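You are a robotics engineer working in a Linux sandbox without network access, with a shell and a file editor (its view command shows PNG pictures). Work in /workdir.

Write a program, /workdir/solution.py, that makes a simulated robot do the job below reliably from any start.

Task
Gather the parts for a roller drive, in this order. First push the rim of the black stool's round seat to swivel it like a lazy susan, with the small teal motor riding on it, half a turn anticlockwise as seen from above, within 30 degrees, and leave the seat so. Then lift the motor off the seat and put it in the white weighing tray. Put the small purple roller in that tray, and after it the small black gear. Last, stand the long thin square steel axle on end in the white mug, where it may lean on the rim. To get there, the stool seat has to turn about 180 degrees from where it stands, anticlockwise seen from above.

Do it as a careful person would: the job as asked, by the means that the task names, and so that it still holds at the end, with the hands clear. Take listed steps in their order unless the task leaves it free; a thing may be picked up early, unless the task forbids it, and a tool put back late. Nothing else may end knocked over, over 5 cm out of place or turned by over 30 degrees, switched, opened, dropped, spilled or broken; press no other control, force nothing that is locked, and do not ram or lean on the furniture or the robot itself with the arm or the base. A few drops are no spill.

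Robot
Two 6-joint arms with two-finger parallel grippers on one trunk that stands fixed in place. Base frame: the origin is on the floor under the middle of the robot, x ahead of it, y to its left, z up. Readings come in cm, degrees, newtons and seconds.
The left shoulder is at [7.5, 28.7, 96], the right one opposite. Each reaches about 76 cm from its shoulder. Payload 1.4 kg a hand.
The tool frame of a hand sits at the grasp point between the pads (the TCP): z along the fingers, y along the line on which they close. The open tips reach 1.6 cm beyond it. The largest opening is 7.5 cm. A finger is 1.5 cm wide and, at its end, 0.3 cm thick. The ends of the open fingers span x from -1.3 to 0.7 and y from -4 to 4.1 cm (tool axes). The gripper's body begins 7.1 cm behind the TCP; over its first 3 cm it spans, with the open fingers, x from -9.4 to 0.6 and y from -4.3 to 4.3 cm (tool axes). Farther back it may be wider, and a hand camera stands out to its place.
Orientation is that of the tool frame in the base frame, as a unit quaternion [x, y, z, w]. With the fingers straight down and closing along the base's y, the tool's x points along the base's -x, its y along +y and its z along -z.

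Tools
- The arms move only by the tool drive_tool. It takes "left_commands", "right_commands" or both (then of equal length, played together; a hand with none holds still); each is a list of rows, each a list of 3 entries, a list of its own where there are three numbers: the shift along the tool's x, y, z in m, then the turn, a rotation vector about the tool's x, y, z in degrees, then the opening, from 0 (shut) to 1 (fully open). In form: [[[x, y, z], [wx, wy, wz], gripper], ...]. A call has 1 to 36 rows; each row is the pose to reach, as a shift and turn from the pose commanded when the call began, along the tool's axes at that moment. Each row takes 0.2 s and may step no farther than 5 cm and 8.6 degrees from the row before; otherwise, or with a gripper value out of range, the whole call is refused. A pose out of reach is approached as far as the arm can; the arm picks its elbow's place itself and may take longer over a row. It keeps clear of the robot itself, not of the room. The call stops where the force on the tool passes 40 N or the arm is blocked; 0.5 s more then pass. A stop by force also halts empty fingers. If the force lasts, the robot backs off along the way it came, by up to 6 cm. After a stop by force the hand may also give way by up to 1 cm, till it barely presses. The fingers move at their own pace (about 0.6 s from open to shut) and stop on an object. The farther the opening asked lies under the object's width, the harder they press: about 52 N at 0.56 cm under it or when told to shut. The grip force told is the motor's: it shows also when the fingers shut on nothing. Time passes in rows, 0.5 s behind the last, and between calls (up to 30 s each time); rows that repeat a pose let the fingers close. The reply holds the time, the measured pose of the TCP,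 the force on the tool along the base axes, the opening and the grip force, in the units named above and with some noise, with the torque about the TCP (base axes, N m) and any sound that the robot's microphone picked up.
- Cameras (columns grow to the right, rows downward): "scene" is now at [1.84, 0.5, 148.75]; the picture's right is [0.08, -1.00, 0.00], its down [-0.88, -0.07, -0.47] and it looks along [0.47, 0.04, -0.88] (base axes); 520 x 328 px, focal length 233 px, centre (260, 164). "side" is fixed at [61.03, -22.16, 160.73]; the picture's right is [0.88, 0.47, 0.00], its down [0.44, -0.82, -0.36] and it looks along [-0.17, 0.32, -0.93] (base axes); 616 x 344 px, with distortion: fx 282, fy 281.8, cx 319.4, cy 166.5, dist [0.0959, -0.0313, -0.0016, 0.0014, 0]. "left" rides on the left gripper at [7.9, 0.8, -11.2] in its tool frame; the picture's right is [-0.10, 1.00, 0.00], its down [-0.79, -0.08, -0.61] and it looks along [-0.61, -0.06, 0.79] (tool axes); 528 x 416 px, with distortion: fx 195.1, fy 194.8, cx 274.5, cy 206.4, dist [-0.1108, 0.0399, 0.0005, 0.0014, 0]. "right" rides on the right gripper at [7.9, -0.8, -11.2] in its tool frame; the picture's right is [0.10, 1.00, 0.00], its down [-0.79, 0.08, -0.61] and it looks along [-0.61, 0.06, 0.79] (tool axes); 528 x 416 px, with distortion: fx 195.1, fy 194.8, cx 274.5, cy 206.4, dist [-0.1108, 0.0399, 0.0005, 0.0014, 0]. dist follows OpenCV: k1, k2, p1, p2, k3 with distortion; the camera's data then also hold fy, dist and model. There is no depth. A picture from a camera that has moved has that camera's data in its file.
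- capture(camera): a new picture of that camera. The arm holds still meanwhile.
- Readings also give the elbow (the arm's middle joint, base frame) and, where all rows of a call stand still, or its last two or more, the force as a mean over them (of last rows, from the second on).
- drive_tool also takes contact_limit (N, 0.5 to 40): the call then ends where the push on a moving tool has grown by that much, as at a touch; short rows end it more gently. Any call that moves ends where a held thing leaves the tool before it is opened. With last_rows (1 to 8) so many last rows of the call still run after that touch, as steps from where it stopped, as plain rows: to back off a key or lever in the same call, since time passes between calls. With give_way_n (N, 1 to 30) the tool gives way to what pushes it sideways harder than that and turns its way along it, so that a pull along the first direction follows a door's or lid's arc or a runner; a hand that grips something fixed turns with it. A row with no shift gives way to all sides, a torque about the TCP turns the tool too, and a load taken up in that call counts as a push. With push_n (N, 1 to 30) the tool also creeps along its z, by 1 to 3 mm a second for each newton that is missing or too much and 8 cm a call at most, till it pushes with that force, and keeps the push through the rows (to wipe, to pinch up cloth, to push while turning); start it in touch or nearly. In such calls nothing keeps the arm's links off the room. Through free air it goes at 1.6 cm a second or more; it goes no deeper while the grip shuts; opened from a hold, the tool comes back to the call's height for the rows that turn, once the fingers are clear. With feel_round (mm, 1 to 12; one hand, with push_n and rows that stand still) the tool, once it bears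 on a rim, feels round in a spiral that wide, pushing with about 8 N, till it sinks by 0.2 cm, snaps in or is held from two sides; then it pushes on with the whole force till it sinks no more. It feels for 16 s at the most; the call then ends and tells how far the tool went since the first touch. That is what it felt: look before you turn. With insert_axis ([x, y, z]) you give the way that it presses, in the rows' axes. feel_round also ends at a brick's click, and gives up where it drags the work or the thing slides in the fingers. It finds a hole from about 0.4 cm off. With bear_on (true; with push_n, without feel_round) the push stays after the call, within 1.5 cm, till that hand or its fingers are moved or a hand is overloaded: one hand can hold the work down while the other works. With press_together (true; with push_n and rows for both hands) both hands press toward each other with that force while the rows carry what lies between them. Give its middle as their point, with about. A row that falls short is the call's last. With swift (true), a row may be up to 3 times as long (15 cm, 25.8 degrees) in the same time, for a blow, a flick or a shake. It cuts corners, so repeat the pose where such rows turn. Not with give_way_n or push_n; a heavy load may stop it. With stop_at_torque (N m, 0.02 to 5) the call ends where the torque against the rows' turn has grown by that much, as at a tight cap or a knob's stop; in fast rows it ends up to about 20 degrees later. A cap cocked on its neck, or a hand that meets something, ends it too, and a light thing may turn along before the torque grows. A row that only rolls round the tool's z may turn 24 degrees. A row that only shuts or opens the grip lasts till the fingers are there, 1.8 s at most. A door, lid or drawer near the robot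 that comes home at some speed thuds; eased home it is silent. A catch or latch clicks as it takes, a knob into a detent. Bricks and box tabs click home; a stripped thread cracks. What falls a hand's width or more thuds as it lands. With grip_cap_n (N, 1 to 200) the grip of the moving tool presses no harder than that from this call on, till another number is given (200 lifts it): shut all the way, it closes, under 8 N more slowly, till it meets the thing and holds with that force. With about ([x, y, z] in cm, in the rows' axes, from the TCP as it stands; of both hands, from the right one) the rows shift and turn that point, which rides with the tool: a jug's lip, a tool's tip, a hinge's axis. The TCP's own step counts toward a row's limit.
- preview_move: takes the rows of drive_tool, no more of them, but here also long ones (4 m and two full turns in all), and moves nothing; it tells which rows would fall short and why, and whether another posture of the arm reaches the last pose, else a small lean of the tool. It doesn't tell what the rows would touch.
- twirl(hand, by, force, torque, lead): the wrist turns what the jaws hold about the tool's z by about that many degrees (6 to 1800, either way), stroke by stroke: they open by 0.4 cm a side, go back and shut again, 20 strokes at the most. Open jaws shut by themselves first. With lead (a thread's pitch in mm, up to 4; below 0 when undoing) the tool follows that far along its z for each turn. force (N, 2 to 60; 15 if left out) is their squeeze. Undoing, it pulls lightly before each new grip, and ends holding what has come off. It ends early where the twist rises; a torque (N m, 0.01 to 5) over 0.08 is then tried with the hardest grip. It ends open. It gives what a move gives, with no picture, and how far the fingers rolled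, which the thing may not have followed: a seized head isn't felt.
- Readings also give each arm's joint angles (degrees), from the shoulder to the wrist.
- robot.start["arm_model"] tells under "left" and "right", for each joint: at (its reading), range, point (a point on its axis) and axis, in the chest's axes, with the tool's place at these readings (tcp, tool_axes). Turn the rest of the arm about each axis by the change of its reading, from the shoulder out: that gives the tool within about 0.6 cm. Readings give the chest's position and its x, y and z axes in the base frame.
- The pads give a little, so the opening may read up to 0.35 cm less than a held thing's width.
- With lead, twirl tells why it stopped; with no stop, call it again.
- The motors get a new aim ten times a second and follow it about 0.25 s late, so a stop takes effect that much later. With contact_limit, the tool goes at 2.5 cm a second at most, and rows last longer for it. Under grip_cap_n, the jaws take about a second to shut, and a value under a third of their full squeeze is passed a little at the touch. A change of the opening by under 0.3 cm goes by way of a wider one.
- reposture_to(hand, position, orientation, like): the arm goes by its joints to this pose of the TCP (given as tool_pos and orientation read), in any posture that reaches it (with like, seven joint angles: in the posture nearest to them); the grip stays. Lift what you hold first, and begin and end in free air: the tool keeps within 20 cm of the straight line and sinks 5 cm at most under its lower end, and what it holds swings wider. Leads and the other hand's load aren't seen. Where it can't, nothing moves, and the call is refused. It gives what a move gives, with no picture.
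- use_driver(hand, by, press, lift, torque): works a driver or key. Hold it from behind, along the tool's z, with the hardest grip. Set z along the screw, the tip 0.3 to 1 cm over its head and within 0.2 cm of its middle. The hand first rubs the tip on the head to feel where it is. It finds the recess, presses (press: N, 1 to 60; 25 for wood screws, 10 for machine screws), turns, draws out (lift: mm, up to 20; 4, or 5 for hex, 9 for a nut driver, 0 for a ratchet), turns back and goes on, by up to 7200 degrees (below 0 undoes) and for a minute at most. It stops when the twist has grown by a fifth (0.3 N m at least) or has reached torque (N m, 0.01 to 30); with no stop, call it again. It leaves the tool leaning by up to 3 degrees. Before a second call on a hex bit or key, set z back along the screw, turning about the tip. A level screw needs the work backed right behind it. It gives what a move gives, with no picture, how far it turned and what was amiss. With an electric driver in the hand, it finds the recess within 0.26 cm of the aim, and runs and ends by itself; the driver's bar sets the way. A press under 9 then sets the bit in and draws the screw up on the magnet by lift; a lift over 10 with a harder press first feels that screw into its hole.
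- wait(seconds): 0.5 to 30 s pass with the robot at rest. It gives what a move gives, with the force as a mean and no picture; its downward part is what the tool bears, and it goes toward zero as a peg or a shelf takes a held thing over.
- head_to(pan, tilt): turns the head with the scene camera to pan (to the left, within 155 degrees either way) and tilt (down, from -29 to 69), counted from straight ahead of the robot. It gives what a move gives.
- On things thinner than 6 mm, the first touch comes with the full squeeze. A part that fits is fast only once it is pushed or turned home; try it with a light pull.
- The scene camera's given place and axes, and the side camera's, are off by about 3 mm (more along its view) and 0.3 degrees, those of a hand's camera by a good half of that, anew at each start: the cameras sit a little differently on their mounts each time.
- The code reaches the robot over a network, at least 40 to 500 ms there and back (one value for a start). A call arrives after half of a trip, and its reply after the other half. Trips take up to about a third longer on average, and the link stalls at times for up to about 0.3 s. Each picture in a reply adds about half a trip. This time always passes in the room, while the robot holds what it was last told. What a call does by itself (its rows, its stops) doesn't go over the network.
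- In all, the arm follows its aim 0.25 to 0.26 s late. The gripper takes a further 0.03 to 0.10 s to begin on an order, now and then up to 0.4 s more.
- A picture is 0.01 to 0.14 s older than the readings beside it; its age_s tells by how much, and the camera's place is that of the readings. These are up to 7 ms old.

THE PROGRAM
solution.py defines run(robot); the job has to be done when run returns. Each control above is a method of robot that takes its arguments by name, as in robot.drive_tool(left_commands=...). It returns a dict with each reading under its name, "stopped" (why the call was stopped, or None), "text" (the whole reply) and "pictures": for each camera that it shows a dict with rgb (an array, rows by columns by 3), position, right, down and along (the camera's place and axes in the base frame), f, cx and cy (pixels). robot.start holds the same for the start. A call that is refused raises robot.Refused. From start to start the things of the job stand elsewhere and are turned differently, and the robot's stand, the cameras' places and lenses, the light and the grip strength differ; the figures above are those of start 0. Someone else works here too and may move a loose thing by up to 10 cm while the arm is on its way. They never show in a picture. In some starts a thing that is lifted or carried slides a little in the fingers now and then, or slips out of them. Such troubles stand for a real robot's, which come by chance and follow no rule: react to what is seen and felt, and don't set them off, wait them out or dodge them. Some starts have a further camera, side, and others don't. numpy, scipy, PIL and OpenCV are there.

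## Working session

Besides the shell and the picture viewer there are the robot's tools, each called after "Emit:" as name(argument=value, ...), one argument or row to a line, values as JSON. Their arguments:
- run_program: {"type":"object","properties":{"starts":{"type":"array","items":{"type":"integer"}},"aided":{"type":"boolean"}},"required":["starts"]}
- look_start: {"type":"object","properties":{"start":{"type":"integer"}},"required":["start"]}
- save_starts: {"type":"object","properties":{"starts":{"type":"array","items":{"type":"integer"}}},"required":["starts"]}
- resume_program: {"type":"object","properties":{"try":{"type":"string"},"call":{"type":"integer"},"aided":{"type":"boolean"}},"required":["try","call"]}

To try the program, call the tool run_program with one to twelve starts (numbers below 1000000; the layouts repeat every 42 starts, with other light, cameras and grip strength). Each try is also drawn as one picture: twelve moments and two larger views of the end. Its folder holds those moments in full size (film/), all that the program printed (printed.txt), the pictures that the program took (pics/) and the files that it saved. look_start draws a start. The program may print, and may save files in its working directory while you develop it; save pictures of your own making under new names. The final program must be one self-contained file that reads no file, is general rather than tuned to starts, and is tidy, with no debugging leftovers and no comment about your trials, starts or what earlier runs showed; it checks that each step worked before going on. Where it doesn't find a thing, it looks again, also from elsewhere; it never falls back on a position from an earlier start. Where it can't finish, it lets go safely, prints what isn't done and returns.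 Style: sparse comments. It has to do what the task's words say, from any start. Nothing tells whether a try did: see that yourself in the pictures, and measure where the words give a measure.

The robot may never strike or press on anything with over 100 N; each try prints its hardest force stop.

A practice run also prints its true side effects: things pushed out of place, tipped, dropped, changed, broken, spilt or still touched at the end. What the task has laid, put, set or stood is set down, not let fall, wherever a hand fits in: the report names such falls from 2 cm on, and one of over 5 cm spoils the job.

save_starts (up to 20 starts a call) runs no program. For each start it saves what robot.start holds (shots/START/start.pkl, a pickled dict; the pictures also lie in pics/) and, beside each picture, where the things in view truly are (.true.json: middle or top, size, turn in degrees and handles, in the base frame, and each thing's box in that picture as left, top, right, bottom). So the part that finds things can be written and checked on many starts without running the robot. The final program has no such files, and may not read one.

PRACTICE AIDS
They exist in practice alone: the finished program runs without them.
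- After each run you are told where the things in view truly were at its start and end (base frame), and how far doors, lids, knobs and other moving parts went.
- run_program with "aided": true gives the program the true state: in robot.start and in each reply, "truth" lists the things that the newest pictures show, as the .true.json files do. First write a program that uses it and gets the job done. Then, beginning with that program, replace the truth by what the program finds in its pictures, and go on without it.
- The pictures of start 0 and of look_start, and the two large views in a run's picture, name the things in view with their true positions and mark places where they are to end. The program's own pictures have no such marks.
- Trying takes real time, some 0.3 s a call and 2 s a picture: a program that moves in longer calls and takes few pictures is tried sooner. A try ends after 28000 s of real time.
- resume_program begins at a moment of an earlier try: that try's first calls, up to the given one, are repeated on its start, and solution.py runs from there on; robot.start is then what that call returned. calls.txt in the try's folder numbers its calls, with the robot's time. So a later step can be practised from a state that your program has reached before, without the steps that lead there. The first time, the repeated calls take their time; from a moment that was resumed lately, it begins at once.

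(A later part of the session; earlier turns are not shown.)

View /workdir/v/m.png

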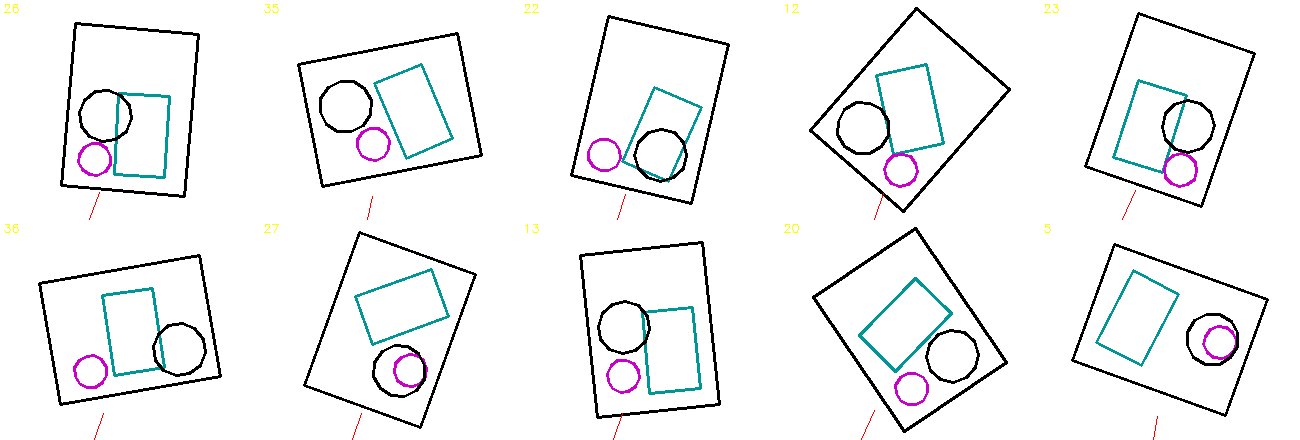

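Emit:
run_program(
  starts=[96,68,48,46,49,50,51,53,57,80,70,83],
  aided=true,
)

```text
start 96: the program ran to its end; ended at 749 s after 362 calls; force stops 0; side effects: mug tipped; mug was pushed out of place; picture: runs/018_start96/film.png
truly, at the start (base frame, cm): stool seat middle [50.0, -5.0, 46.3], turned to -0.0 degrees (shut 0.0, open 360.0); spare motor middle [53.2, 2.5, 51.1], turned -19.0 degrees; weighing tray middle [77.9, 7.5, 76.2], turned 139.0 degrees; roller middle [59.1, -13.8, 75.0], turned 69.0 degrees; small spur gear middle [60.0, -6.6, 74.6], turned -95.0 degrees; square axle middle [72.1, -25.0, 74.3], turned 0.0 degrees; mug middle [59.8, 16.3, 78.7], turned -24.0 degrees; lid middle [62.0, 30.0, 95.0], turned -90.0 degrees
truly, at the end (base frame, cm): stool seat middle [50.0, -5.0, 46.3], turned to 176.9 degrees (shut 0.0, open 360.0); spare motor middle [77.5, 7.2, 75.9], turned -93.0 degrees; weighing tray middle [77.9, 7.5, 76.2], turned 139.0 degrees; roller middle [77.4, 10.8, 75.3], turned 113.0 degrees; small spur gear middle [73.0, 8.4, 76.3], turned -94.0 degrees; square axle middle [58.5, -15.5, 74.3], turned -57.0 degrees; mug middle [58.6, 14.1, 77.1], turned 10.0 degrees; lid middle [62.0, 30.0, 95.0], turned -90.0 degrees
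truly, parts that move: stool seat turns from 0 (shut) to 360 (open) degrees: -0 at the start, -1.1 to 176.9 on the way, 176.9 at the end; hood flap turns from 0 (shut) to -75 (open) degrees: 0 at the start, 0 to 0 on the way, 0 at the end; omni wheel turns from 0 (shut) to 360 (open) degrees: 0 at the start, 0 to 0 on the way, 0 at the end; rear clamp turns from -40 (shut) to 0 (open) degrees: 0 at the start, 0 to 0 on the way, 0 at the end; surface cleaner trigger turns from 0 (shut) to 20 (open) degrees: -0 at the start, -0 to -0 on the way, -0 at the end; lift stick turns from -24 (shut) to 24 (open) degrees: -0 at the start, -0 to -0 on the way, -0 at the end; claw button slides from 0 (shut) to 2 (open) mm: -0 at the start, -0 to -0 on the way, -0 at the end; power strip switch turns from -9 (shut) to 9 (open) degrees: -9 at the start, -9 to -9 on the way, -9 at the end
Setback: the axle cannot be brought over the mug
Setback: the axle slipped out of the right hand
Setback: stopped in row 1 (right hand): the held thing left the tool; the commanded pose is now the measured one
Setback: the mug is not in sight
Setback: the right arm fell short
Setback: the right arm fell short
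Setback: the axle slipped out of the right hand
Setback: stopped in row 1 (right hand): the held thing left the tool; the commanded pose is now the measured one
Not done: stand the axle in the mug

start 68: the program ran to its end; ended at 571 s after 264 calls; force stops 0; side effects: none; picture: runs/018_start68/film.png
truly, at the start (base frame, cm): stool seat middle [45.0, 0.0, 46.3], turned to 0.0 degrees (shut 0.0, open 360.0); spare motor middle [48.4, -0.3, 51.1], turned 72.0 degrees; weighing tray middle [77.1, 3.7, 76.2], turned -5.0 degrees; roller middle [61.5, -12.4, 75.0], turned 113.0 degrees; small spur gear middle [52.2, 7.0, 74.6], turned 122.0 degrees; square axle middle [67.1, -20.0, 74.3], turned 0.0 degrees; mug middle [73.1, 17.7, 78.7], turned -165.0 degrees; lid middle [57.0, 35.0, 95.0], turned -90.0 degrees; water bottle middle [57.0, 35.0, 84.6], turned -90.0 degrees
truly, at the end (base frame, cm): stool seat middle [45.0, 0.0, 46.3], turned to 177.5 degrees (shut 0.0, open 360.0); spare motor middle [76.3, 3.6, 75.9], turned -109.0 degrees; weighing tray middle [77.1, 3.2, 76.2], turned -3.0 degrees; roller middle [74.1, 0.5, 75.3], turned 113.0 degrees; small spur gear middle [74.7, 5.0, 78.2], turned 162.0 degrees; square axle middle [77.6, 17.5, 83.0], turned -19.0 degrees; mug middle [73.1, 17.7, 78.7], turned -165.0 degrees; lid middle [57.0, 35.0, 95.0], turned -90.0 degrees; hood flap middle [59.8, -65.2, 113.0], turned to 0.0 degrees (shut 0.0, open -75.0); water bottle middle [57.0, 35.0, 84.6], turned -90.0 degrees
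truly, parts that move: stool seat turns from 0 (shut) to 360 (open) degrees: 0 at the start, 0 to 177.5 on the way, 177.5 at the end; hood flap turns from 0 (shut) to -75 (open) degrees: 0 at the start, 0 to 0 on the way, 0 at the end; omni wheel turns from 0 (shut) to 360 (open) degrees: 0 at the start, 0 to 0 on the way, 0 at the end; rear clamp turns from -40 (shut) to 0 (open) degrees: 0 at the start, 0 to 0 on the way, 0 at the end; tank valve turns from 0 (shut) to 10 (open) degrees: 0 at the start, 0 to 0 on the way, 0 at the end; omni wheel turns from 0 (shut) to 360 (open) degrees: 0 at the start, 0 to 0 on the way, 0 at the end; air vent button slides from 0 (shut) to 2 (open) mm: -0 at the start, -0 to -0 on the way, -0 at the end; power strip switch turns from -9 (shut) to 9 (open) degrees: -9 at the start, -9 to -9 on the way, -9 at the end
Done.

start 48: the program ran to its end; ended at 532 s after 276 calls; force stops 2, the hardest at 40 N; side effects: none; picture: runs/018_start48/film.png
truly, at the start (base frame, cm): stool seat middle [45.0, 0.0, 46.3], turned to -0.0 degrees (shut 0.0, open 360.0); spare motor middle [48.7, 5.8, 51.1], turned -166.0 degrees; weighing tray middle [76.2, 7.2, 76.2], turned -7.0 degrees; roller middle [52.3, -1.6, 75.0], turned -91.0 degrees; small spur gear middle [65.1, 10.3, 74.6], turned 69.0 degrees; square axle middle [67.1, -20.0, 74.3], turned 0.0 degrees; mug middle [56.1, 19.4, 78.7], turned -169.0 degrees; lid middle [57.0, 35.0, 95.0], turned -90.0 degrees; water bottle middle [57.0, 35.0, 84.6], turned -90.0 degrees
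truly, at the end (base frame, cm): stool seat middle [45.0, 0.0, 46.3], turned to 180.8 degrees (shut 0.0, open 360.0); spare motor middle [78.1, 7.5, 75.9], turned 39.0 degrees; weighing tray middle [76.2, 7.2, 76.2], turned -7.0 degrees; roller middle [75.9, 4.0, 75.5], turned -99.0 degrees; small spur gear middle [73.7, 6.6, 74.9], turned 70.0 degrees; square axle middle [55.1, 25.7, 83.1], turned 153.0 degrees; mug middle [55.5, 23.7, 78.7], turned -170.0 degrees; lid middle [57.0, 35.0, 95.0], turned -90.0 degrees; water bottle middle [57.0, 35.0, 84.6], turned -90.0 degrees; hood flap middle [59.8, -65.2, 113.0], turned to 0.0 degrees (shut 0.0, open -75.0)
truly, parts that move: stool seat turns from 0 (shut) to 360 (open) degrees: -0 at the start, -0 to 180.8 on the way, 180.8 at the end; hood flap turns from 0 (shut) to -75 (open) degrees: 0 at the start, 0 to 0 on the way, 0 at the end; surface cleaner trigger turns from 0 (shut) to 20 (open) degrees: -0 at the start, -0 to -0 on the way, -0 at the end; lift stick turns from -24 (shut) to 24 (open) degrees: -0 at the start, -0 to -0 on the way, 0 at the end; drive stick turns from -24 (shut) to 24 (open) degrees: 0 at the start, 0 to 0 on the way, 0 at the end; power strip switch turns from -9 (shut) to 9 (open) degrees: -9 at the start, -9 to -9 on the way, -9 at the end; claw button slides from 0 (shut) to 2 (open) mm: -0 at the start, -0 to -0 on the way, -0 at the end; conveyor button slides from 0 (shut) to 2 (open) mm: -0 at the start, -0 to -0 on the way, -0 at the end
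Setback: stopped in row 3 (right hand): the force on the tool passed its limit at 40 N (the readings are from after the stop); the commanded pose is now the measured one
Done.

start 46: the program ran to its end; ended at 432 s after 228 calls; force stops 0; side effects: none; picture: runs/018_start46/film.png
truly, at the start (base frame, cm): stool seat middle [50.0, 0.0, 46.3], turned to -0.0 degrees (shut 0.0, open 360.0); spare motor middle [46.6, 6.2, 51.1], turned -91.0 degrees; weighing tray middle [71.6, 3.0, 76.2], turned 99.0 degrees; roller middle [61.2, -11.9, 75.0], turned -129.0 degrees; small spur gear middle [56.3, 20.4, 74.6], turned -142.0 degrees; square axle middle [72.1, -20.0, 74.3], turned 0.0 degrees; mug middle [70.2, 16.7, 78.7], turned 166.0 degrees; lid middle [62.0, 35.0, 95.0], turned -90.0 degrees; water bottle middle [62.0, 35.0, 84.6], turned -90.0 degrees
truly, at the end (base frame, cm): stool seat middle [50.0, 0.0, 46.3], turned to 180.2 degrees (shut 0.0, open 360.0); spare motor middle [72.8, 2.1, 75.9], turned 91.0 degrees; weighing tray middle [71.7, 2.8, 76.2], turned 100.0 degrees; roller middle [74.0, 6.8, 75.3], turned -114.0 degrees; small spur gear middle [70.7, 6.2, 74.9], turned -154.0 degrees; square axle middle [70.1, 18.5, 83.1], turned 137.0 degrees; mug middle [70.2, 16.7, 78.7], turned 166.0 degrees; lid middle [62.0, 35.0, 95.0], turned -90.0 degrees
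truly, parts that move: stool seat turns from 0 (shut) to 360 (open) degrees: -0 at the start, -2 to 180.2 on the way, 180.2 at the end; hood flap turns from 0 (shut) to -75 (open) degrees: 0 at the start, 0 to 0 on the way, 0 at the end; omni wheel turns from 0 (shut) to 360 (open) degrees: 0 at the start, 0 to 0 on the way, 0 at the end; rear clamp turns from -40 (shut) to 0 (open) degrees: 0 at the start, 0 to 0 on the way, 0 at the end; tank valve turns from 0 (shut) to 10 (open) degrees: 0 at the start, 0 to 0 on the way, 0 at the end; lift stick turns from -24 (shut) to 24 (open) degrees: -0 at the start, -0 to -0 on the way, -0 at the end; claw button slides from 0 (shut) to 2 (open) mm: -0 at the start, -0 to -0 on the way, -0 at the end; controller power button slides from 0 (shut) to 2 (open) mm: -0 at the start, -0 to -0 on the way, -0 at the end
Done.

start 49: the program ran to its end; ended at 491 s after 264 calls; force stops 0; side effects: none; picture: runs/018_start49/film.png
truly, at the start (base frame, cm): stool seat middle [45.0, 0.0, 46.3], turned to -0.0 degrees (shut 0.0, open 360.0); spare motor middle [47.5, 0.6, 51.1], turned -98.0 degrees; weighing tray middle [65.9, 7.5, 76.2], turned 109.0 degrees; roller middle [54.1, -10.0, 75.0], turned 174.0 degrees; small spur gear middle [54.8, 8.4, 74.6], turned -54.0 degrees; square axle middle [67.1, -20.0, 74.3], turned 0.0 degrees; mug middle [54.1, 23.4, 78.7], turned -68.0 degrees; lid middle [57.0, 35.0, 95.0], turned -90.0 degrees; water bottle middle [57.0, 35.0, 84.6], turned -90.0 degrees
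truly, at the end (base frame, cm): stool seat middle [45.0, 0.0, 46.3], turned to 178.7 degrees (shut 0.0, open 360.0); spare motor middle [65.2, 8.7, 75.9], turned 98.0 degrees; weighing tray middle [65.8, 7.3, 76.2], turned 111.0 degrees; roller middle [70.3, 4.7, 75.3], turned -175.0 degrees; small spur gear middle [67.1, 3.9, 74.9], turned -117.0 degrees; square axle middle [50.6, 24.3, 83.2], turned -178.0 degrees; mug middle [54.1, 23.4, 78.7], turned -68.0 degrees; lid middle [57.0, 35.0, 95.0], turned -90.0 degrees; hood flap middle [59.8, -65.2, 113.0], turned to 0.0 degrees (shut 0.0, open -75.0); water bottle middle [57.0, 35.0, 84.6], turned -90.0 degrees
truly, parts that move: stool seat turns from 0 (shut) to 360 (open) degrees: -0 at the start, -0 to 178.7 on the way, 178.7 at the end; hood flap turns from 0 (shut) to -75 (open) degrees: 0 at the start, 0 to 0 on the way, 0 at the end; omni wheel turns from 0 (shut) to 360 (open) degrees: 0 at the start, 0 to 0 on the way, 0 at the end; rear clamp turns from -40 (shut) to 0 (open) degrees: 0 at the start, 0 to 0 on the way, 0 at the end; omni wheel turns from 0 (shut) to 360 (open) degrees: 0 at the start, 0 to 0 on the way, 0 at the end; omni wheel turns from 0 (shut) to 360 (open) degrees: 0 at the start, 0 to 0 on the way, 0 at the end; surface cleaner trigger turns from 0 (shut) to 20 (open) degrees: -0 at the start, -0 to -0 on the way, -0 at the end; lift stick turns from -24 (shut) to 24 (open) degrees: -0 at the start, -0 to -0 on the way, -0 at the end
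Setback: the roller did not show where it was expected
Done.

start 50: the program ran to its end; ended at 440 s after 203 calls; force stops 0; side effects: none; picture: runs/018_start50/film.png
truly, at the start (base frame, cm): stool seat middle [45.0, 0.0, 46.3], turned to 0.0 degrees (shut 0.0, open 360.0); spare motor middle [54.5, 4.1, 51.1], turned -113.0 degrees; weighing tray middle [68.4, 2.8, 76.2], turned -178.0 degrees; roller middle [54.3, -12.4, 75.0], turned -129.0 degrees; small spur gear middle [57.2, 2.0, 74.6], turned 77.0 degrees; square axle middle [67.1, -20.0, 74.3], turned 0.0 degrees; mug middle [56.0, 18.0, 78.7], turned 65.0 degrees; lid middle [57.0, 35.0, 95.0], turned -90.0 degrees; water bottle middle [57.0, 35.0, 84.6], turned -90.0 degrees
truly, at the end (base frame, cm): stool seat middle [45.0, 0.0, 46.3], turned to 178.0 degrees (shut 0.0, open 360.0); spare motor middle [67.4, 1.3, 75.9], turned 83.0 degrees; weighing tray middle [68.3, 3.3, 76.2], turned -175.0 degrees; roller middle [72.7, 3.6, 75.3], turned -30.0 degrees; small spur gear middle [69.7, 5.8, 74.9], turned 83.0 degrees; square axle middle [52.5, 15.5, 83.0], turned 24.0 degrees; mug middle [56.0, 18.0, 78.7], turned 65.0 degrees; lid middle [57.0, 35.0, 95.0], turned -90.0 degrees; hood flap middle [59.8, -65.2, 113.0], turned to 0.0 degrees (shut 0.0, open -75.0); water bottle middle [57.0, 35.0, 84.6], turned -90.0 degrees
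truly, parts that move: stool seat turns from 0 (shut) to 360 (open) degrees: 0 at the start, 0 to 178 on the way, 178 at the end; hood flap turns from 0 (shut) to -75 (open) degrees: 0 at the start, 0 to 0 on the way, 0 at the end; surface cleaner trigger turns from 0 (shut) to 20 (open) degrees: -0 at the start, -0 to -0 on the way, -0 at the end; omni wheel turns from 0 (shut) to 360 (open) degrees: 0 at the start, 0 to 0 on the way, 0 at the end; rear clamp turns from -40 (shut) to 0 (open) degrees: 0 at the start, 0 to 0 on the way, 0 at the end; omni wheel turns from 0 (shut) to 360 (open) degrees: 0 at the start, 0 to 0 on the way, 0 at the end; air vent button slides from 0 (shut) to 2 (open) mm: -0 at the start, -0 to -0 on the way, -0 at the end; lift stick turns from -24 (shut) to 24 (open) degrees: -0 at the start, -0 to -0 on the way, 0 at the end
Done.

start 51: the program ran to its end; ended at 479 s after 270 calls; force stops 0; side effects: none; picture: runs/018_start51/film.png
truly, at the start (base frame, cm): stool seat middle [45.0, 5.0, 46.3], turned to -0.0 degrees (shut 0.0, open 360.0); spare motor middle [51.7, 13.2, 51.1], turned -170.0 degrees; weighing tray middle [66.6, 11.3, 76.2], turned 95.0 degrees; roller middle [62.7, -3.7, 75.0], turned -26.0 degrees; small spur gear middle [52.2, 8.3, 74.6], turned -147.0 degrees; square axle middle [67.1, -15.0, 74.3], turned 0.0 degrees; mug middle [66.8, 25.0, 78.7], turned 0.0 degrees; lid middle [57.0, 40.0, 95.0], turned -90.0 degrees; water bottle middle [57.0, 40.0, 84.6], turned -90.0 degrees
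truly, at the end (base frame, cm): stool seat middle [45.0, 5.0, 46.3], turned to 185.0 degrees (shut 0.0, open 360.0); spare motor middle [67.0, 13.7, 75.9], turned 87.0 degrees; weighing tray middle [66.6, 11.1, 76.2], turned 96.0 degrees; roller middle [69.4, 7.9, 75.3], turned -2.0 degrees; small spur gear middle [65.9, 8.2, 74.9], turned 174.0 degrees; square axle middle [62.3, 25.9, 83.2], turned 177.0 degrees; mug middle [66.8, 25.0, 78.7], turned 0.0 degrees; lid middle [57.0, 40.0, 95.0], turned -90.0 degrees; hood flap middle [59.8, -60.2, 113.0], turned to 0.0 degrees (shut 0.0, open -75.0); water bottle middle [57.0, 40.0, 84.6], turned -90.0 degrees
truly, parts that move: stool seat turns from 0 (shut) to 360 (open) degrees: -0 at the start, -0 to 185 on the way, 185 at the end; hood flap turns from 0 (shut) to -75 (open) degrees: 0 at the start, 0 to 0 on the way, 0 at the end; omni wheel turns from 0 (shut) to 360 (open) degrees: 0 at the start, 0 to 0 on the way, 0 at the end; rear clamp turns from -40 (shut) to 0 (open) degrees: 0 at the start, 0 to 0 on the way, 0 at the end; tank valve turns from 0 (shut) to 10 (open) degrees: 0 at the start, 0 to 0 on the way, 0 at the end; omni wheel turns from 0 (shut) to 360 (open) degrees: 0 at the start, 0 to 0 on the way, 0 at the end; lift stick turns from -24 (shut) to 24 (open) degrees: -0 at the start, -0 to -0 on the way, -0 at the end; power strip switch turns from -9 (shut) to 9 (open) degrees: -9 at the start, -9 to -9 on the way, -9 at the end
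Done.

start 53: the program ran to its end; ended at 484 s after 243 calls; force stops 0; side effects: none; picture: runs/018_start53/film.png
truly, at the start (base frame, cm): stool seat middle [45.0, 0.0, 46.3], turned to 0.0 degrees (shut 0.0, open 360.0); spare motor middle [48.4, -0.9, 51.1], turned -131.0 degrees; weighing tray middle [64.1, 6.2, 76.2], turned -179.0 degrees; roller middle [56.5, -5.9, 75.0], turned 43.0 degrees; small spur gear middle [53.0, 13.7, 74.6], turned -63.0 degrees; square axle middle [67.1, -20.0, 74.3], turned 0.0 degrees; mug middle [66.9, 18.3, 78.7], turned 6.0 degrees; lid middle [57.0, 35.0, 95.0], turned -90.0 degrees
truly, at the end (base frame, cm): stool seat middle [45.0, 0.0, 46.3], turned to 192.0 degrees (shut 0.0, open 360.0); spare motor middle [61.4, 6.2, 75.9], turned 72.0 degrees; weighing tray middle [63.9, 6.5, 76.2], turned 177.0 degrees; roller middle [68.5, 2.9, 75.5], turned 87.0 degrees; small spur gear middle [67.6, 7.4, 74.9], turned -60.0 degrees; square axle middle [62.7, 19.6, 83.1], turned 154.0 degrees; mug middle [66.9, 18.3, 78.7], turned 6.0 degrees; lid middle [57.0, 35.0, 95.0], turned -90.0 degrees; hood flap middle [59.8, -65.2, 113.0], turned to 0.0 degrees (shut 0.0, open -75.0); water bottle middle [57.0, 35.0, 84.6], turned -90.0 degrees
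truly, parts that move: stool seat turns from 0 (shut) to 360 (open) degrees: 0 at the start, 0 to 192 on the way, 192 at the end; hood flap turns from 0 (shut) to -75 (open) degrees: 0 at the start, 0 to 0 on the way, 0 at the end; omni wheel turns from 0 (shut) to 360 (open) degrees: 0 at the start, 0 to 0 on the way, 0 at the end; rear clamp turns from -40 (shut) to 0 (open) degrees: 0 at the start, 0 to 0 on the way, 0 at the end; tank valve turns from 0 (shut) to 10 (open) degrees: 0 at the start, 0 to 0 on the way, 0 at the end; omni wheel turns from 0 (shut) to 360 (open) degrees: 0 at the start, 0 to 0 on the way, 0 at the end; air vent button slides from 0 (shut) to 2 (open) mm: -0 at the start, -0 to -0 on the way, -0 at the end; lift stick turns from -24 (shut) to 24 (open) degrees: -0 at the start, -0 to -0 on the way, -0 at the end
Done.

start 57: the program ran to its end; ended at 530 s after 254 calls; force stops 0; side effects: none; picture: runs/018_start57/film.png
truly, at the start (base frame, cm): stool seat middle [45.0, 0.0, 46.3], turned to 0.0 degrees (shut 0.0, open 360.0); spare motor middle [48.9, -1.7, 51.1], turned -97.0 degrees; weighing tray middle [72.7, 2.8, 76.2], turned 168.0 degrees; roller middle [61.9, 5.6, 75.0], turned -76.0 degrees; small spur gear middle [52.8, 9.7, 74.6], turned 82.0 degrees; square axle middle [67.1, -20.0, 74.3], turned 0.0 degrees; mug middle [73.2, 17.0, 78.7], turned 19.0 degrees; lid middle [57.0, 35.0, 95.0], turned -90.0 degrees; water bottle middle [57.0, 35.0, 84.6], turned -90.0 degrees
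truly, at the end (base frame, cm): stool seat middle [45.0, 0.0, 46.3], turned to 175.9 degrees (shut 0.0, open 360.0); spare motor middle [74.4, 2.9, 75.9], turned 45.0 degrees; weighing tray middle [72.5, 2.7, 76.2], turned 168.0 degrees; roller middle [70.3, 0.3, 75.3], turned -108.0 degrees; small spur gear middle [69.5, 3.6, 76.3], turned 97.0 degrees; square axle middle [69.5, 18.3, 83.2], turned 144.0 degrees; mug middle [73.2, 17.0, 78.7], turned 19.0 degrees; lid middle [57.0, 35.0, 95.0], turned -90.0 degrees; hood flap middle [59.8, -65.2, 113.0], turned to 0.0 degrees (shut 0.0, open -75.0); water bottle middle [57.0, 35.0, 84.6], turned -90.0 degrees
truly, parts that move: stool seat turns from 0 (shut) to 360 (open) degrees: 0 at the start, 0 to 175.9 on the way, 175.9 at the end; hood flap turns from 0 (shut) to -75 (open) degrees: 0 at the start, 0 to 0 on the way, 0 at the end; surface cleaner trigger turns from 0 (shut) to 20 (open) degrees: -0 at the start, -0 to -0 on the way, -0 at the end; lift stick turns from -24 (shut) to 24 (open) degrees: -0 at the start, -0 to -0 on the way, 0 at the end; drive stick turns from -24 (shut) to 24 (open) degrees: 0 at the start, 0 to 0 on the way, 0 at the end; power strip switch turns from -9 (shut) to 9 (open) degrees: -9 at the start, -9 to -9 on the way, -9 at the end; claw button slides from 0 (shut) to 2 (open) mm: -0 at the start, -0 to -0 on the way, -0 at the end; controller power button slides from 0 (shut) to 2 (open) mm: -0 at the start, -0 to -0 on the way, -0 at the end
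Setback: the roller did not show where it was expected
Done.

start 80: the program ran to its end; ended at 470 s after 241 calls; force stops 0; side effects: none; picture: runs/018_start80/film.png
truly, at the start (base frame, cm): stool seat middle [50.0, -5.0, 46.3], turned to -0.0 degrees (shut 0.0, open 360.0); spare motor middle [56.9, -2.9, 51.1], turned -168.0 degrees; weighing tray middle [68.9, 1.9, 76.2], turned 52.0 degrees; roller middle [55.9, 1.4, 75.0], turned -73.0 degrees; small spur gear middle [58.4, 13.8, 74.6], turned -59.0 degrees; square axle middle [72.1, -25.0, 74.3], turned 0.0 degrees; mug middle [71.8, 15.0, 78.7], turned 0.0 degrees; lid middle [62.0, 30.0, 95.0], turned -90.0 degrees; water bottle middle [62.0, 30.0, 84.6], turned -90.0 degrees
truly, at the end (base frame, cm): stool seat middle [50.0, -5.0, 46.3], turned to 178.3 degrees (shut 0.0, open 360.0); spare motor middle [70.4, 3.3, 75.9], turned 60.0 degrees; weighing tray middle [68.6, 1.6, 76.2], turned 54.0 degrees; roller middle [66.1, -0.4, 75.3], turned -40.0 degrees; small spur gear middle [69.5, -1.1, 74.9], turned -146.0 degrees; square axle middle [67.9, 17.0, 83.1], turned 146.0 degrees; mug middle [71.8, 15.0, 78.7], turned 0.0 degrees; lid middle [62.0, 30.0, 95.0], turned -90.0 degrees
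truly, parts that move: stool seat turns from 0 (shut) to 360 (open) degrees: -0 at the start, -0.1 to 178.3 on the way, 178.3 at the end; hood flap turns from 0 (shut) to -75 (open) degrees: 0 at the start, 0 to 0 on the way, 0 at the end; omni wheel turns from 0 (shut) to 360 (open) degrees: 0 at the start, 0 to 0 on the way, 0 at the end; rear clamp turns from -40 (shut) to 0 (open) degrees: 0 at the start, 0 to 0 on the way, 0 at the end; surface cleaner trigger turns from 0 (shut) to 20 (open) degrees: -0 at the start, -0 to -0 on the way, -0 at the end; lift stick turns from -24 (shut) to 24 (open) degrees: -0 at the start, -0 to -0 on the way, -0 at the end; controller power button slides from 0 (shut) to 2 (open) mm: -0 at the start, -0 to -0 on the way, -0 at the end; drive stick turns from -24 (shut) to 24 (open) degrees: 0 at the start, 0 to 0 on the way, 0 at the end
Done.

start 70: the program ran to its end; ended at 507 s after 275 calls; force stops 0; side effects: none; picture: runs/018_start70/film.png
truly, at the start (base frame, cm): stool seat middle [45.0, 5.0, 46.3], turned to 0.0 degrees (shut 0.0, open 360.0); spare motor middle [48.1, 16.2, 51.1], turned 162.0 degrees; weighing tray middle [70.0, 8.0, 76.2], turned -90.0 degrees; roller middle [62.1, 0.9, 75.0], turned 41.0 degrees; small spur gear middle [53.6, 14.8, 74.6], turned -89.0 degrees; square axle middle [67.1, -15.0, 74.3], turned 0.0 degrees; mug middle [69.3, 21.3, 78.7], turned -90.0 degrees; lid middle [57.0, 40.0, 95.0], turned -90.0 degrees
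truly, at the end (base frame, cm): stool seat middle [45.0, 5.0, 46.3], turned to 181.3 degrees (shut 0.0, open 360.0); spare motor middle [70.3, 4.6, 75.9], turned 85.0 degrees; weighing tray middle [69.7, 8.2, 76.2], turned -91.0 degrees; roller middle [73.0, 10.4, 75.3], turned 56.0 degrees; small spur gear middle [69.7, 10.7, 74.9], turned -91.0 degrees; square axle middle [66.5, 22.6, 83.0], turned -175.0 degrees; mug middle [69.3, 21.3, 78.7], turned -90.0 degrees; lid middle [57.0, 40.0, 95.0], turned -90.0 degrees; hood flap middle [59.8, -60.2, 113.0], turned to 0.0 degrees (shut 0.0, open -75.0); water bottle middle [57.0, 40.0, 84.6], turned -90.0 degrees
truly, parts that move: stool seat turns from 0 (shut) to 360 (open) degrees: 0 at the start, 0 to 181.3 on the way, 181.3 at the end; hood flap turns from 0 (shut) to -75 (open) degrees: 0 at the start, 0 to 0 on the way, 0 at the end; rear clamp turns from -40 (shut) to 0 (open) degrees: 0 at the start, 0 to 0 on the way, 0 at the end; omni wheel turns from 0 (shut) to 360 (open) degrees: 0 at the start, 0 to 0 on the way, 0 at the end; tank valve turns from 0 (shut) to 10 (open) degrees: 0 at the start, 0 to 0 on the way, 0 at the end; omni wheel turns from 0 (shut) to 360 (open) degrees: 0 at the start, 0 to 0 on the way, 0 at the end; power strip switch turns from -9 (shut) to 9 (open) degrees: -9 at the start, -9 to -9 on the way, -9 at the end; omni wheel turns from 0 (shut) to 360 (open) degrees: 0 at the start, 0 to 0 on the way, 0 at the end
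Setback: the gear did not show where it was expected
Done.

start 83: the program ran to its end; ended at 498 s after 276 calls; force stops 0; side effects: none; picture: runs/018_start83/film.png
truly, at the start (base frame, cm): stool seat middle [45.0, 5.0, 46.3], turned to -0.0 degrees (shut 0.0, open 360.0); spare motor middle [49.9, -5.7, 51.1], turned 135.0 degrees; weighing tray middle [70.6, 9.5, 76.2], turned 83.0 degrees; roller middle [52.1, -2.2, 75.0], turned -33.0 degrees; small spur gear middle [52.2, 17.3, 74.6], turned 0.0 degrees; square axle middle [67.1, -15.0, 74.3], turned 0.0 degrees; mug middle [63.8, 22.4, 78.7], turned 11.0 degrees; power strip switch middle [71.7, -26.4, 77.7], turned to -9.0 degrees (shut -9.0, open 9.0); lid middle [57.0, 40.0, 95.0], turned -90.0 degrees; lift stick middle [72.6, -11.3, 79.7], turned to -0.0 degrees (shut -24.0, open 24.0); rear clamp middle [63.2, -64.2, 89.0], turned to 0.0 degrees (shut -40.0, open 0.0); water bottle middle [57.0, 40.0, 84.6], turned -90.0 degrees; claw button middle [74.9, -9.1, 78.4], slid to -0.0 (shut 0.0, open 0.2); power strip middle [79.7, -23.1, 75.8], turned 23.0 degrees; hood flap middle [59.8, -60.2, 113.0], turned to 0.0 degrees (shut 0.0, open -75.0); controller power button middle [77.1, -9.8, 78.4], slid to -0.0 (shut 0.0, open 0.2)
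truly, at the end (base frame, cm): stool seat middle [45.0, 5.0, 46.3], turned to 180.2 degrees (shut 0.0, open 360.0); spare motor middle [68.5, 7.0, 75.9], turned -100.0 degrees; weighing tray middle [69.6, 9.7, 76.2], turned 80.0 degrees; roller middle [71.8, 11.3, 75.3], turned 45.0 degrees; small spur gear middle [68.1, 12.3, 74.9], turned -38.0 degrees; square axle middle [59.4, 21.1, 83.0], turned -161.0 degrees; mug middle [63.8, 22.4, 78.7], turned 11.0 degrees; lid middle [57.0, 40.0, 95.0], turned -90.0 degrees; hood flap middle [59.8, -60.2, 113.0], turned to 0.0 degrees (shut 0.0, open -75.0); water bottle middle [57.0, 40.0, 84.6], turned -90.0 degrees
truly, parts that move: stool seat turns from 0 (shut) to 360 (open) degrees: -0 at the start, -0 to 180.2 on the way, 180.2 at the end; power strip switch turns from -9 (shut) to 9 (open) degrees: -9 at the start, -9 to -9 on the way, -9 at the end; lift stick turns from -24 (shut) to 24 (open) degrees: -0 at the start, -0 to -0 on the way, 0 at the end; rear clamp turns from -40 (shut) to 0 (open) degrees: 0 at the start, 0 to 0 on the way, 0 at the end; claw button slides from 0 (shut) to 2 (open) mm: -0 at the start, -0 to -0 on the way, -0 at the end; hood flap turns from 0 (shut) to -75 (open) degrees: 0 at the start, 0 to 0 on the way, 0 at the end; controller power button slides from 0 (shut) to 2 (open) mm: -0 at the start, -0 to -0 on the way, -0 at the end; omni wheel turns from 0 (shut) to 360 (open) degrees: 0 at the start, 0 to 0 on the way, 0 at the end
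Setback: the left arm fell short
The axle was let go in the mug, but shows neither there nor anywhere else.
Done.
```

```bash
cd /workdir && sed -n '/pick axle/,$p' runs/018_start96/out.txt | grep -v "lower" | cut -c1-200 | head -36; echo; grep -n "STOP\|MOVED\|Setback\|spot mug" runs/018_start48/out.txt | cut -c1-300; echo;  sed -n '/^standing/,$p' runs/018_start83/out.txt | cut -c1-260
```

```text
pick axle right cost 13.7 way [-49.17  32.03   0.09  -1.5 ] q [ 5. 69. 50. 28. -3.  4.]
  close axle right 0.68 shift [0.12 0.04 0.27] skew [ 0.2 -1.3 -1. ]
  close axle right 0.65 shift [-0.32 -0.01  0.09] skew [-0.1 -0.1 -1.7]
  gripped axle w 0.5 obj [72.2, -25.0, 74.3] tilt 0 in read tool [-4.96  0.13  3.54] held_at None call 185 pic 39
  lifted axle w 0.5 obj [69.1, -25.2, 84.2] tilt 3 in read tool [-4.84 -0.01  3.71] held_at [-3.9   0.    4.21] call 188 pic 40
handover [ 62.  -7.  86.  73. -17.   4.   1.  14.] 0.8559289806128884
  offer axle w 7.5 obj [60.2, -10.9, 85.0] tilt 14 in read tool [4.77 0.74 6.48] held_at None call 192 pic 41
  offer 0.82 [-1.98  1.6   1.48]
  offer axle w 7.5 obj [60.2, -11.0, 85.0] tilt 14 in read tool [ 5.52 -1.5   5.29] held_at None call 195 pic 43
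  offer 0.94 [-1.89  1.45  1.41]
  around axle w 7.5 obj [60.2, -11.0, 84.9] tilt 14 in read tool [ 5.48 -1.76  0.13] held_at None call 199 pic 45
  both hold w 0.55 obj [60.2, -11.0, 84.9] tilt 13 in read tool [ 5.48 -1.26  0.09] held_at None call 201 pic 46
  taken w 0.53 obj [60.2, -10.9, 84.4] tilt 14 in read tool [ 5.44 -1.11  0.14] held_at [5.38 0.   0.57] call 204 pic 47
standing 3.82954537770798e-06 [-25.  35. 111. -36.  43. -14.] [ 0.  0. -1.]
  face right [ 76.33  64.13 -79.    30.96] 0.0
  close mug right 0.75 shift [-0.1   0.56  0.89] skew [ 0.8 -3.1  1. ]
  close mug right 0.74 shift [-0.15  0.14  0.08] skew [-0.1  0.3 -0.7]
  foot [0.57 0.  ] [ 0.8  -0.62 11.36] [ 0.06 -0.04 -1.  ]
  close mug right 0.75 shift [-0.06  0.1   0.08] skew [-0.1  0.6 -0.8]
  NOT SPOTTED mug False pic 53
  foot [0.81 0.  ] [-0.07  1.05 10.4 ] [ 0.02  0.04 -1.  ]
  close mug right 0.77 shift [-0.18  0.04 -0.15] skew [ 0.2 -0.4 -0.2]
  NOT SPOTTED mug False pic 55
  foot [0.8 0. ] [-0.59 -0.93 10.1 ] [-0.01 -0.04 -1.  ]
  close mug right 0.77 shift [-0.12  0.05 -0.09] skew [ 0.2 -0.  -0.4]
  NOT SPOTTED mug False pic 57
  foot [0.8 0. ] [-0.17  2.55 10.8 ] [-0.02  0.18 -0.98]
Setback: the axle cannot be brought over the mug
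standing 3.82954537770798e-06 [-25.  35. 111. -36.  43. -14.] [ 0.  0. -1.]
  face right [ 76.91  62.01 -73.91  31.37] 0.0
  close mug right 0.74 shift [-0.91  1.18  0.81] skew [ 0.5 -2.3 -1.9]
  close mug right 0.76 shift [ 0.02 -0.07  0.13] skew [-0.5 -0.8  0.6]
  foot [0.76 0.  ] [ 0.13  2.08 11.88] [-0.02  0.14 -0.99]
  close mug right 0.77 shift [ 0.04  0.19 -0.03] skew [-0.1  0.4 -0.2]
  foot [0.7 0. ] [ 0.1   0.26 11.11] [-0.03  0.17 -0.99]
  MOVED mug [ 0.05 -1.07 -0.7 ] 18.0 call 243

2:  spot mug [57.27 19.25 78.75] err [-0.7  -0.51  0.05] 1 pic 1 call 6 
17:  STOP 51 stopped in row 13 (left hand): the force on the tool passed its limit at 40 N (the readings are from after the stop); the commanded pose is now the measured one ['drive', 'run_through', 'stroke', 'turn_seat']
45:  MOVED mug [-0.59  4.27  0.  ] -1.0 call 107
97:  STOP 202 stopped in row 3 (right hand): the force on the tool passed its limit at 40 N (the readings are from after the stop); the commanded pose is now the measured one ['drive', 'run_through', 'line', 'settle', 'pick:axle', 'stand_axle']
98:Setback: stopped in row 3 (right hand): the force on the tool passed its limit at 40 N (the readings are from after the stop); the commanded pose is now the measured one

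standing 7.554479694069491e-07 [-21.  42.  95. -18.  57. -24.] [ 0.  0. -1.]
  face right [ 88.05  66.54 -45.42  32.37] 0.4
  close mug right 0.74 shift [-0.54  0.32 -1.29] skew [-1.6  2.4 -2. ]
  close mug right 0.75 shift [ 0.28 -0.09  0.01] skew [-0.1  0.   0.8]
  foot [0.82 0.  ] [-1.75  0.88 11.67] [-0.03  0.09 -0.99]
  close mug right 0.75 shift [ 0.05 -0.05  0.03] skew [0.  0.1 0.1]
  foot [0.87 0.  ] [ 0.38 -2.03 12.12] [-0.02 -0.07 -1.  ]
  close mug right 0.74 shift [ 0.02  0.04 -0.01] skew [-0.1  0.1  0. ]
  foot [0.85 0.  ] [-0.14  0.81 11.84] [-0.05 -0.02 -1.  ]
    lower 0.2 at [ 0.2  -0.2   0.18] moved 1.70 droop [ 0.15 -0.22 -0.12] F [1.2, -1.2, 1.6]
    lower 1.0 at [ 0.2  -0.22 -0.57] moved 0.75 droop [ 0.15 -0.22 -0.12] F [-0.9, 0.2, 1.1]
    lower 1.8 at [ 0.23 -0.26 -1.38] moved 0.81 droop [ 0.15 -0.22 -0.12] F [0.8, 0.4, 1.0]
    lower 2.6 at [ 0.27 -0.28 -2.15] moved 0.77 droop [ 0.15 -0.22 -0.12] F [0.7, -0.3, 1.2]
    lower 3.4 at [ 0.25 -0.28 -3.02] moved 0.87 droop [ 0.15 -0.22 -0.12] F [-2.3, 0.3, 3.2]
    lower 4.2 at [ 0.2  -0.26 -3.87] moved 0.85 droop [ 0.15 -0.22 -0.12] F [-0.7, -0.4, 1.4]
    lower 5.0 at [ 0.34 -0.27 -4.26] moved 0.39 droop [ 0.15 -0.22 -0.12] F [-0.6, -0.3, 1.8]
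    lower 5.8 at [ 0.58 -0.31 -4.31] moved 0.05 droop [ 0.15 -0.22 -0.12] F [-1.7, 0.9, 3.8]
  standing w 0.56 obj [62.9, 22.5, 84.8] tilt 88 in read tool [ 3.18  0.64 -0.47] held_at [5.36 0.   0.65] call 251 pic 58
  left standing w 7.52 obj [59.4, 21.1, 83.0] tilt 87 in read tool [5.05 1.62 8.23] held_at None call 257 pic 59
  CUT 46.5 ['left hand out of reach, approached as far as the arm can: row 3 (row 3: the arm would meet the other arm; short by 0.4 cm and 2.0 degrees)']
Setback: the left arm fell short
  NOT SPOTTED axle True pic 60
  NOT SPOTTED axle True pic 61
  NOT SPOTTED axle True pic 62
  face left [-175.07  -20.62  -30.6    35.04] 1.3
  NOT SPOTTED axle True pic 63
  face right [ 38.39  23.24 124.66  34.77] 1.6
  NOT SPOTTED axle True pic 64
The axle was let go in the mug, but shows neither there nor anywhere else.
Done.
cpu 50 calls 275 pics 65
```

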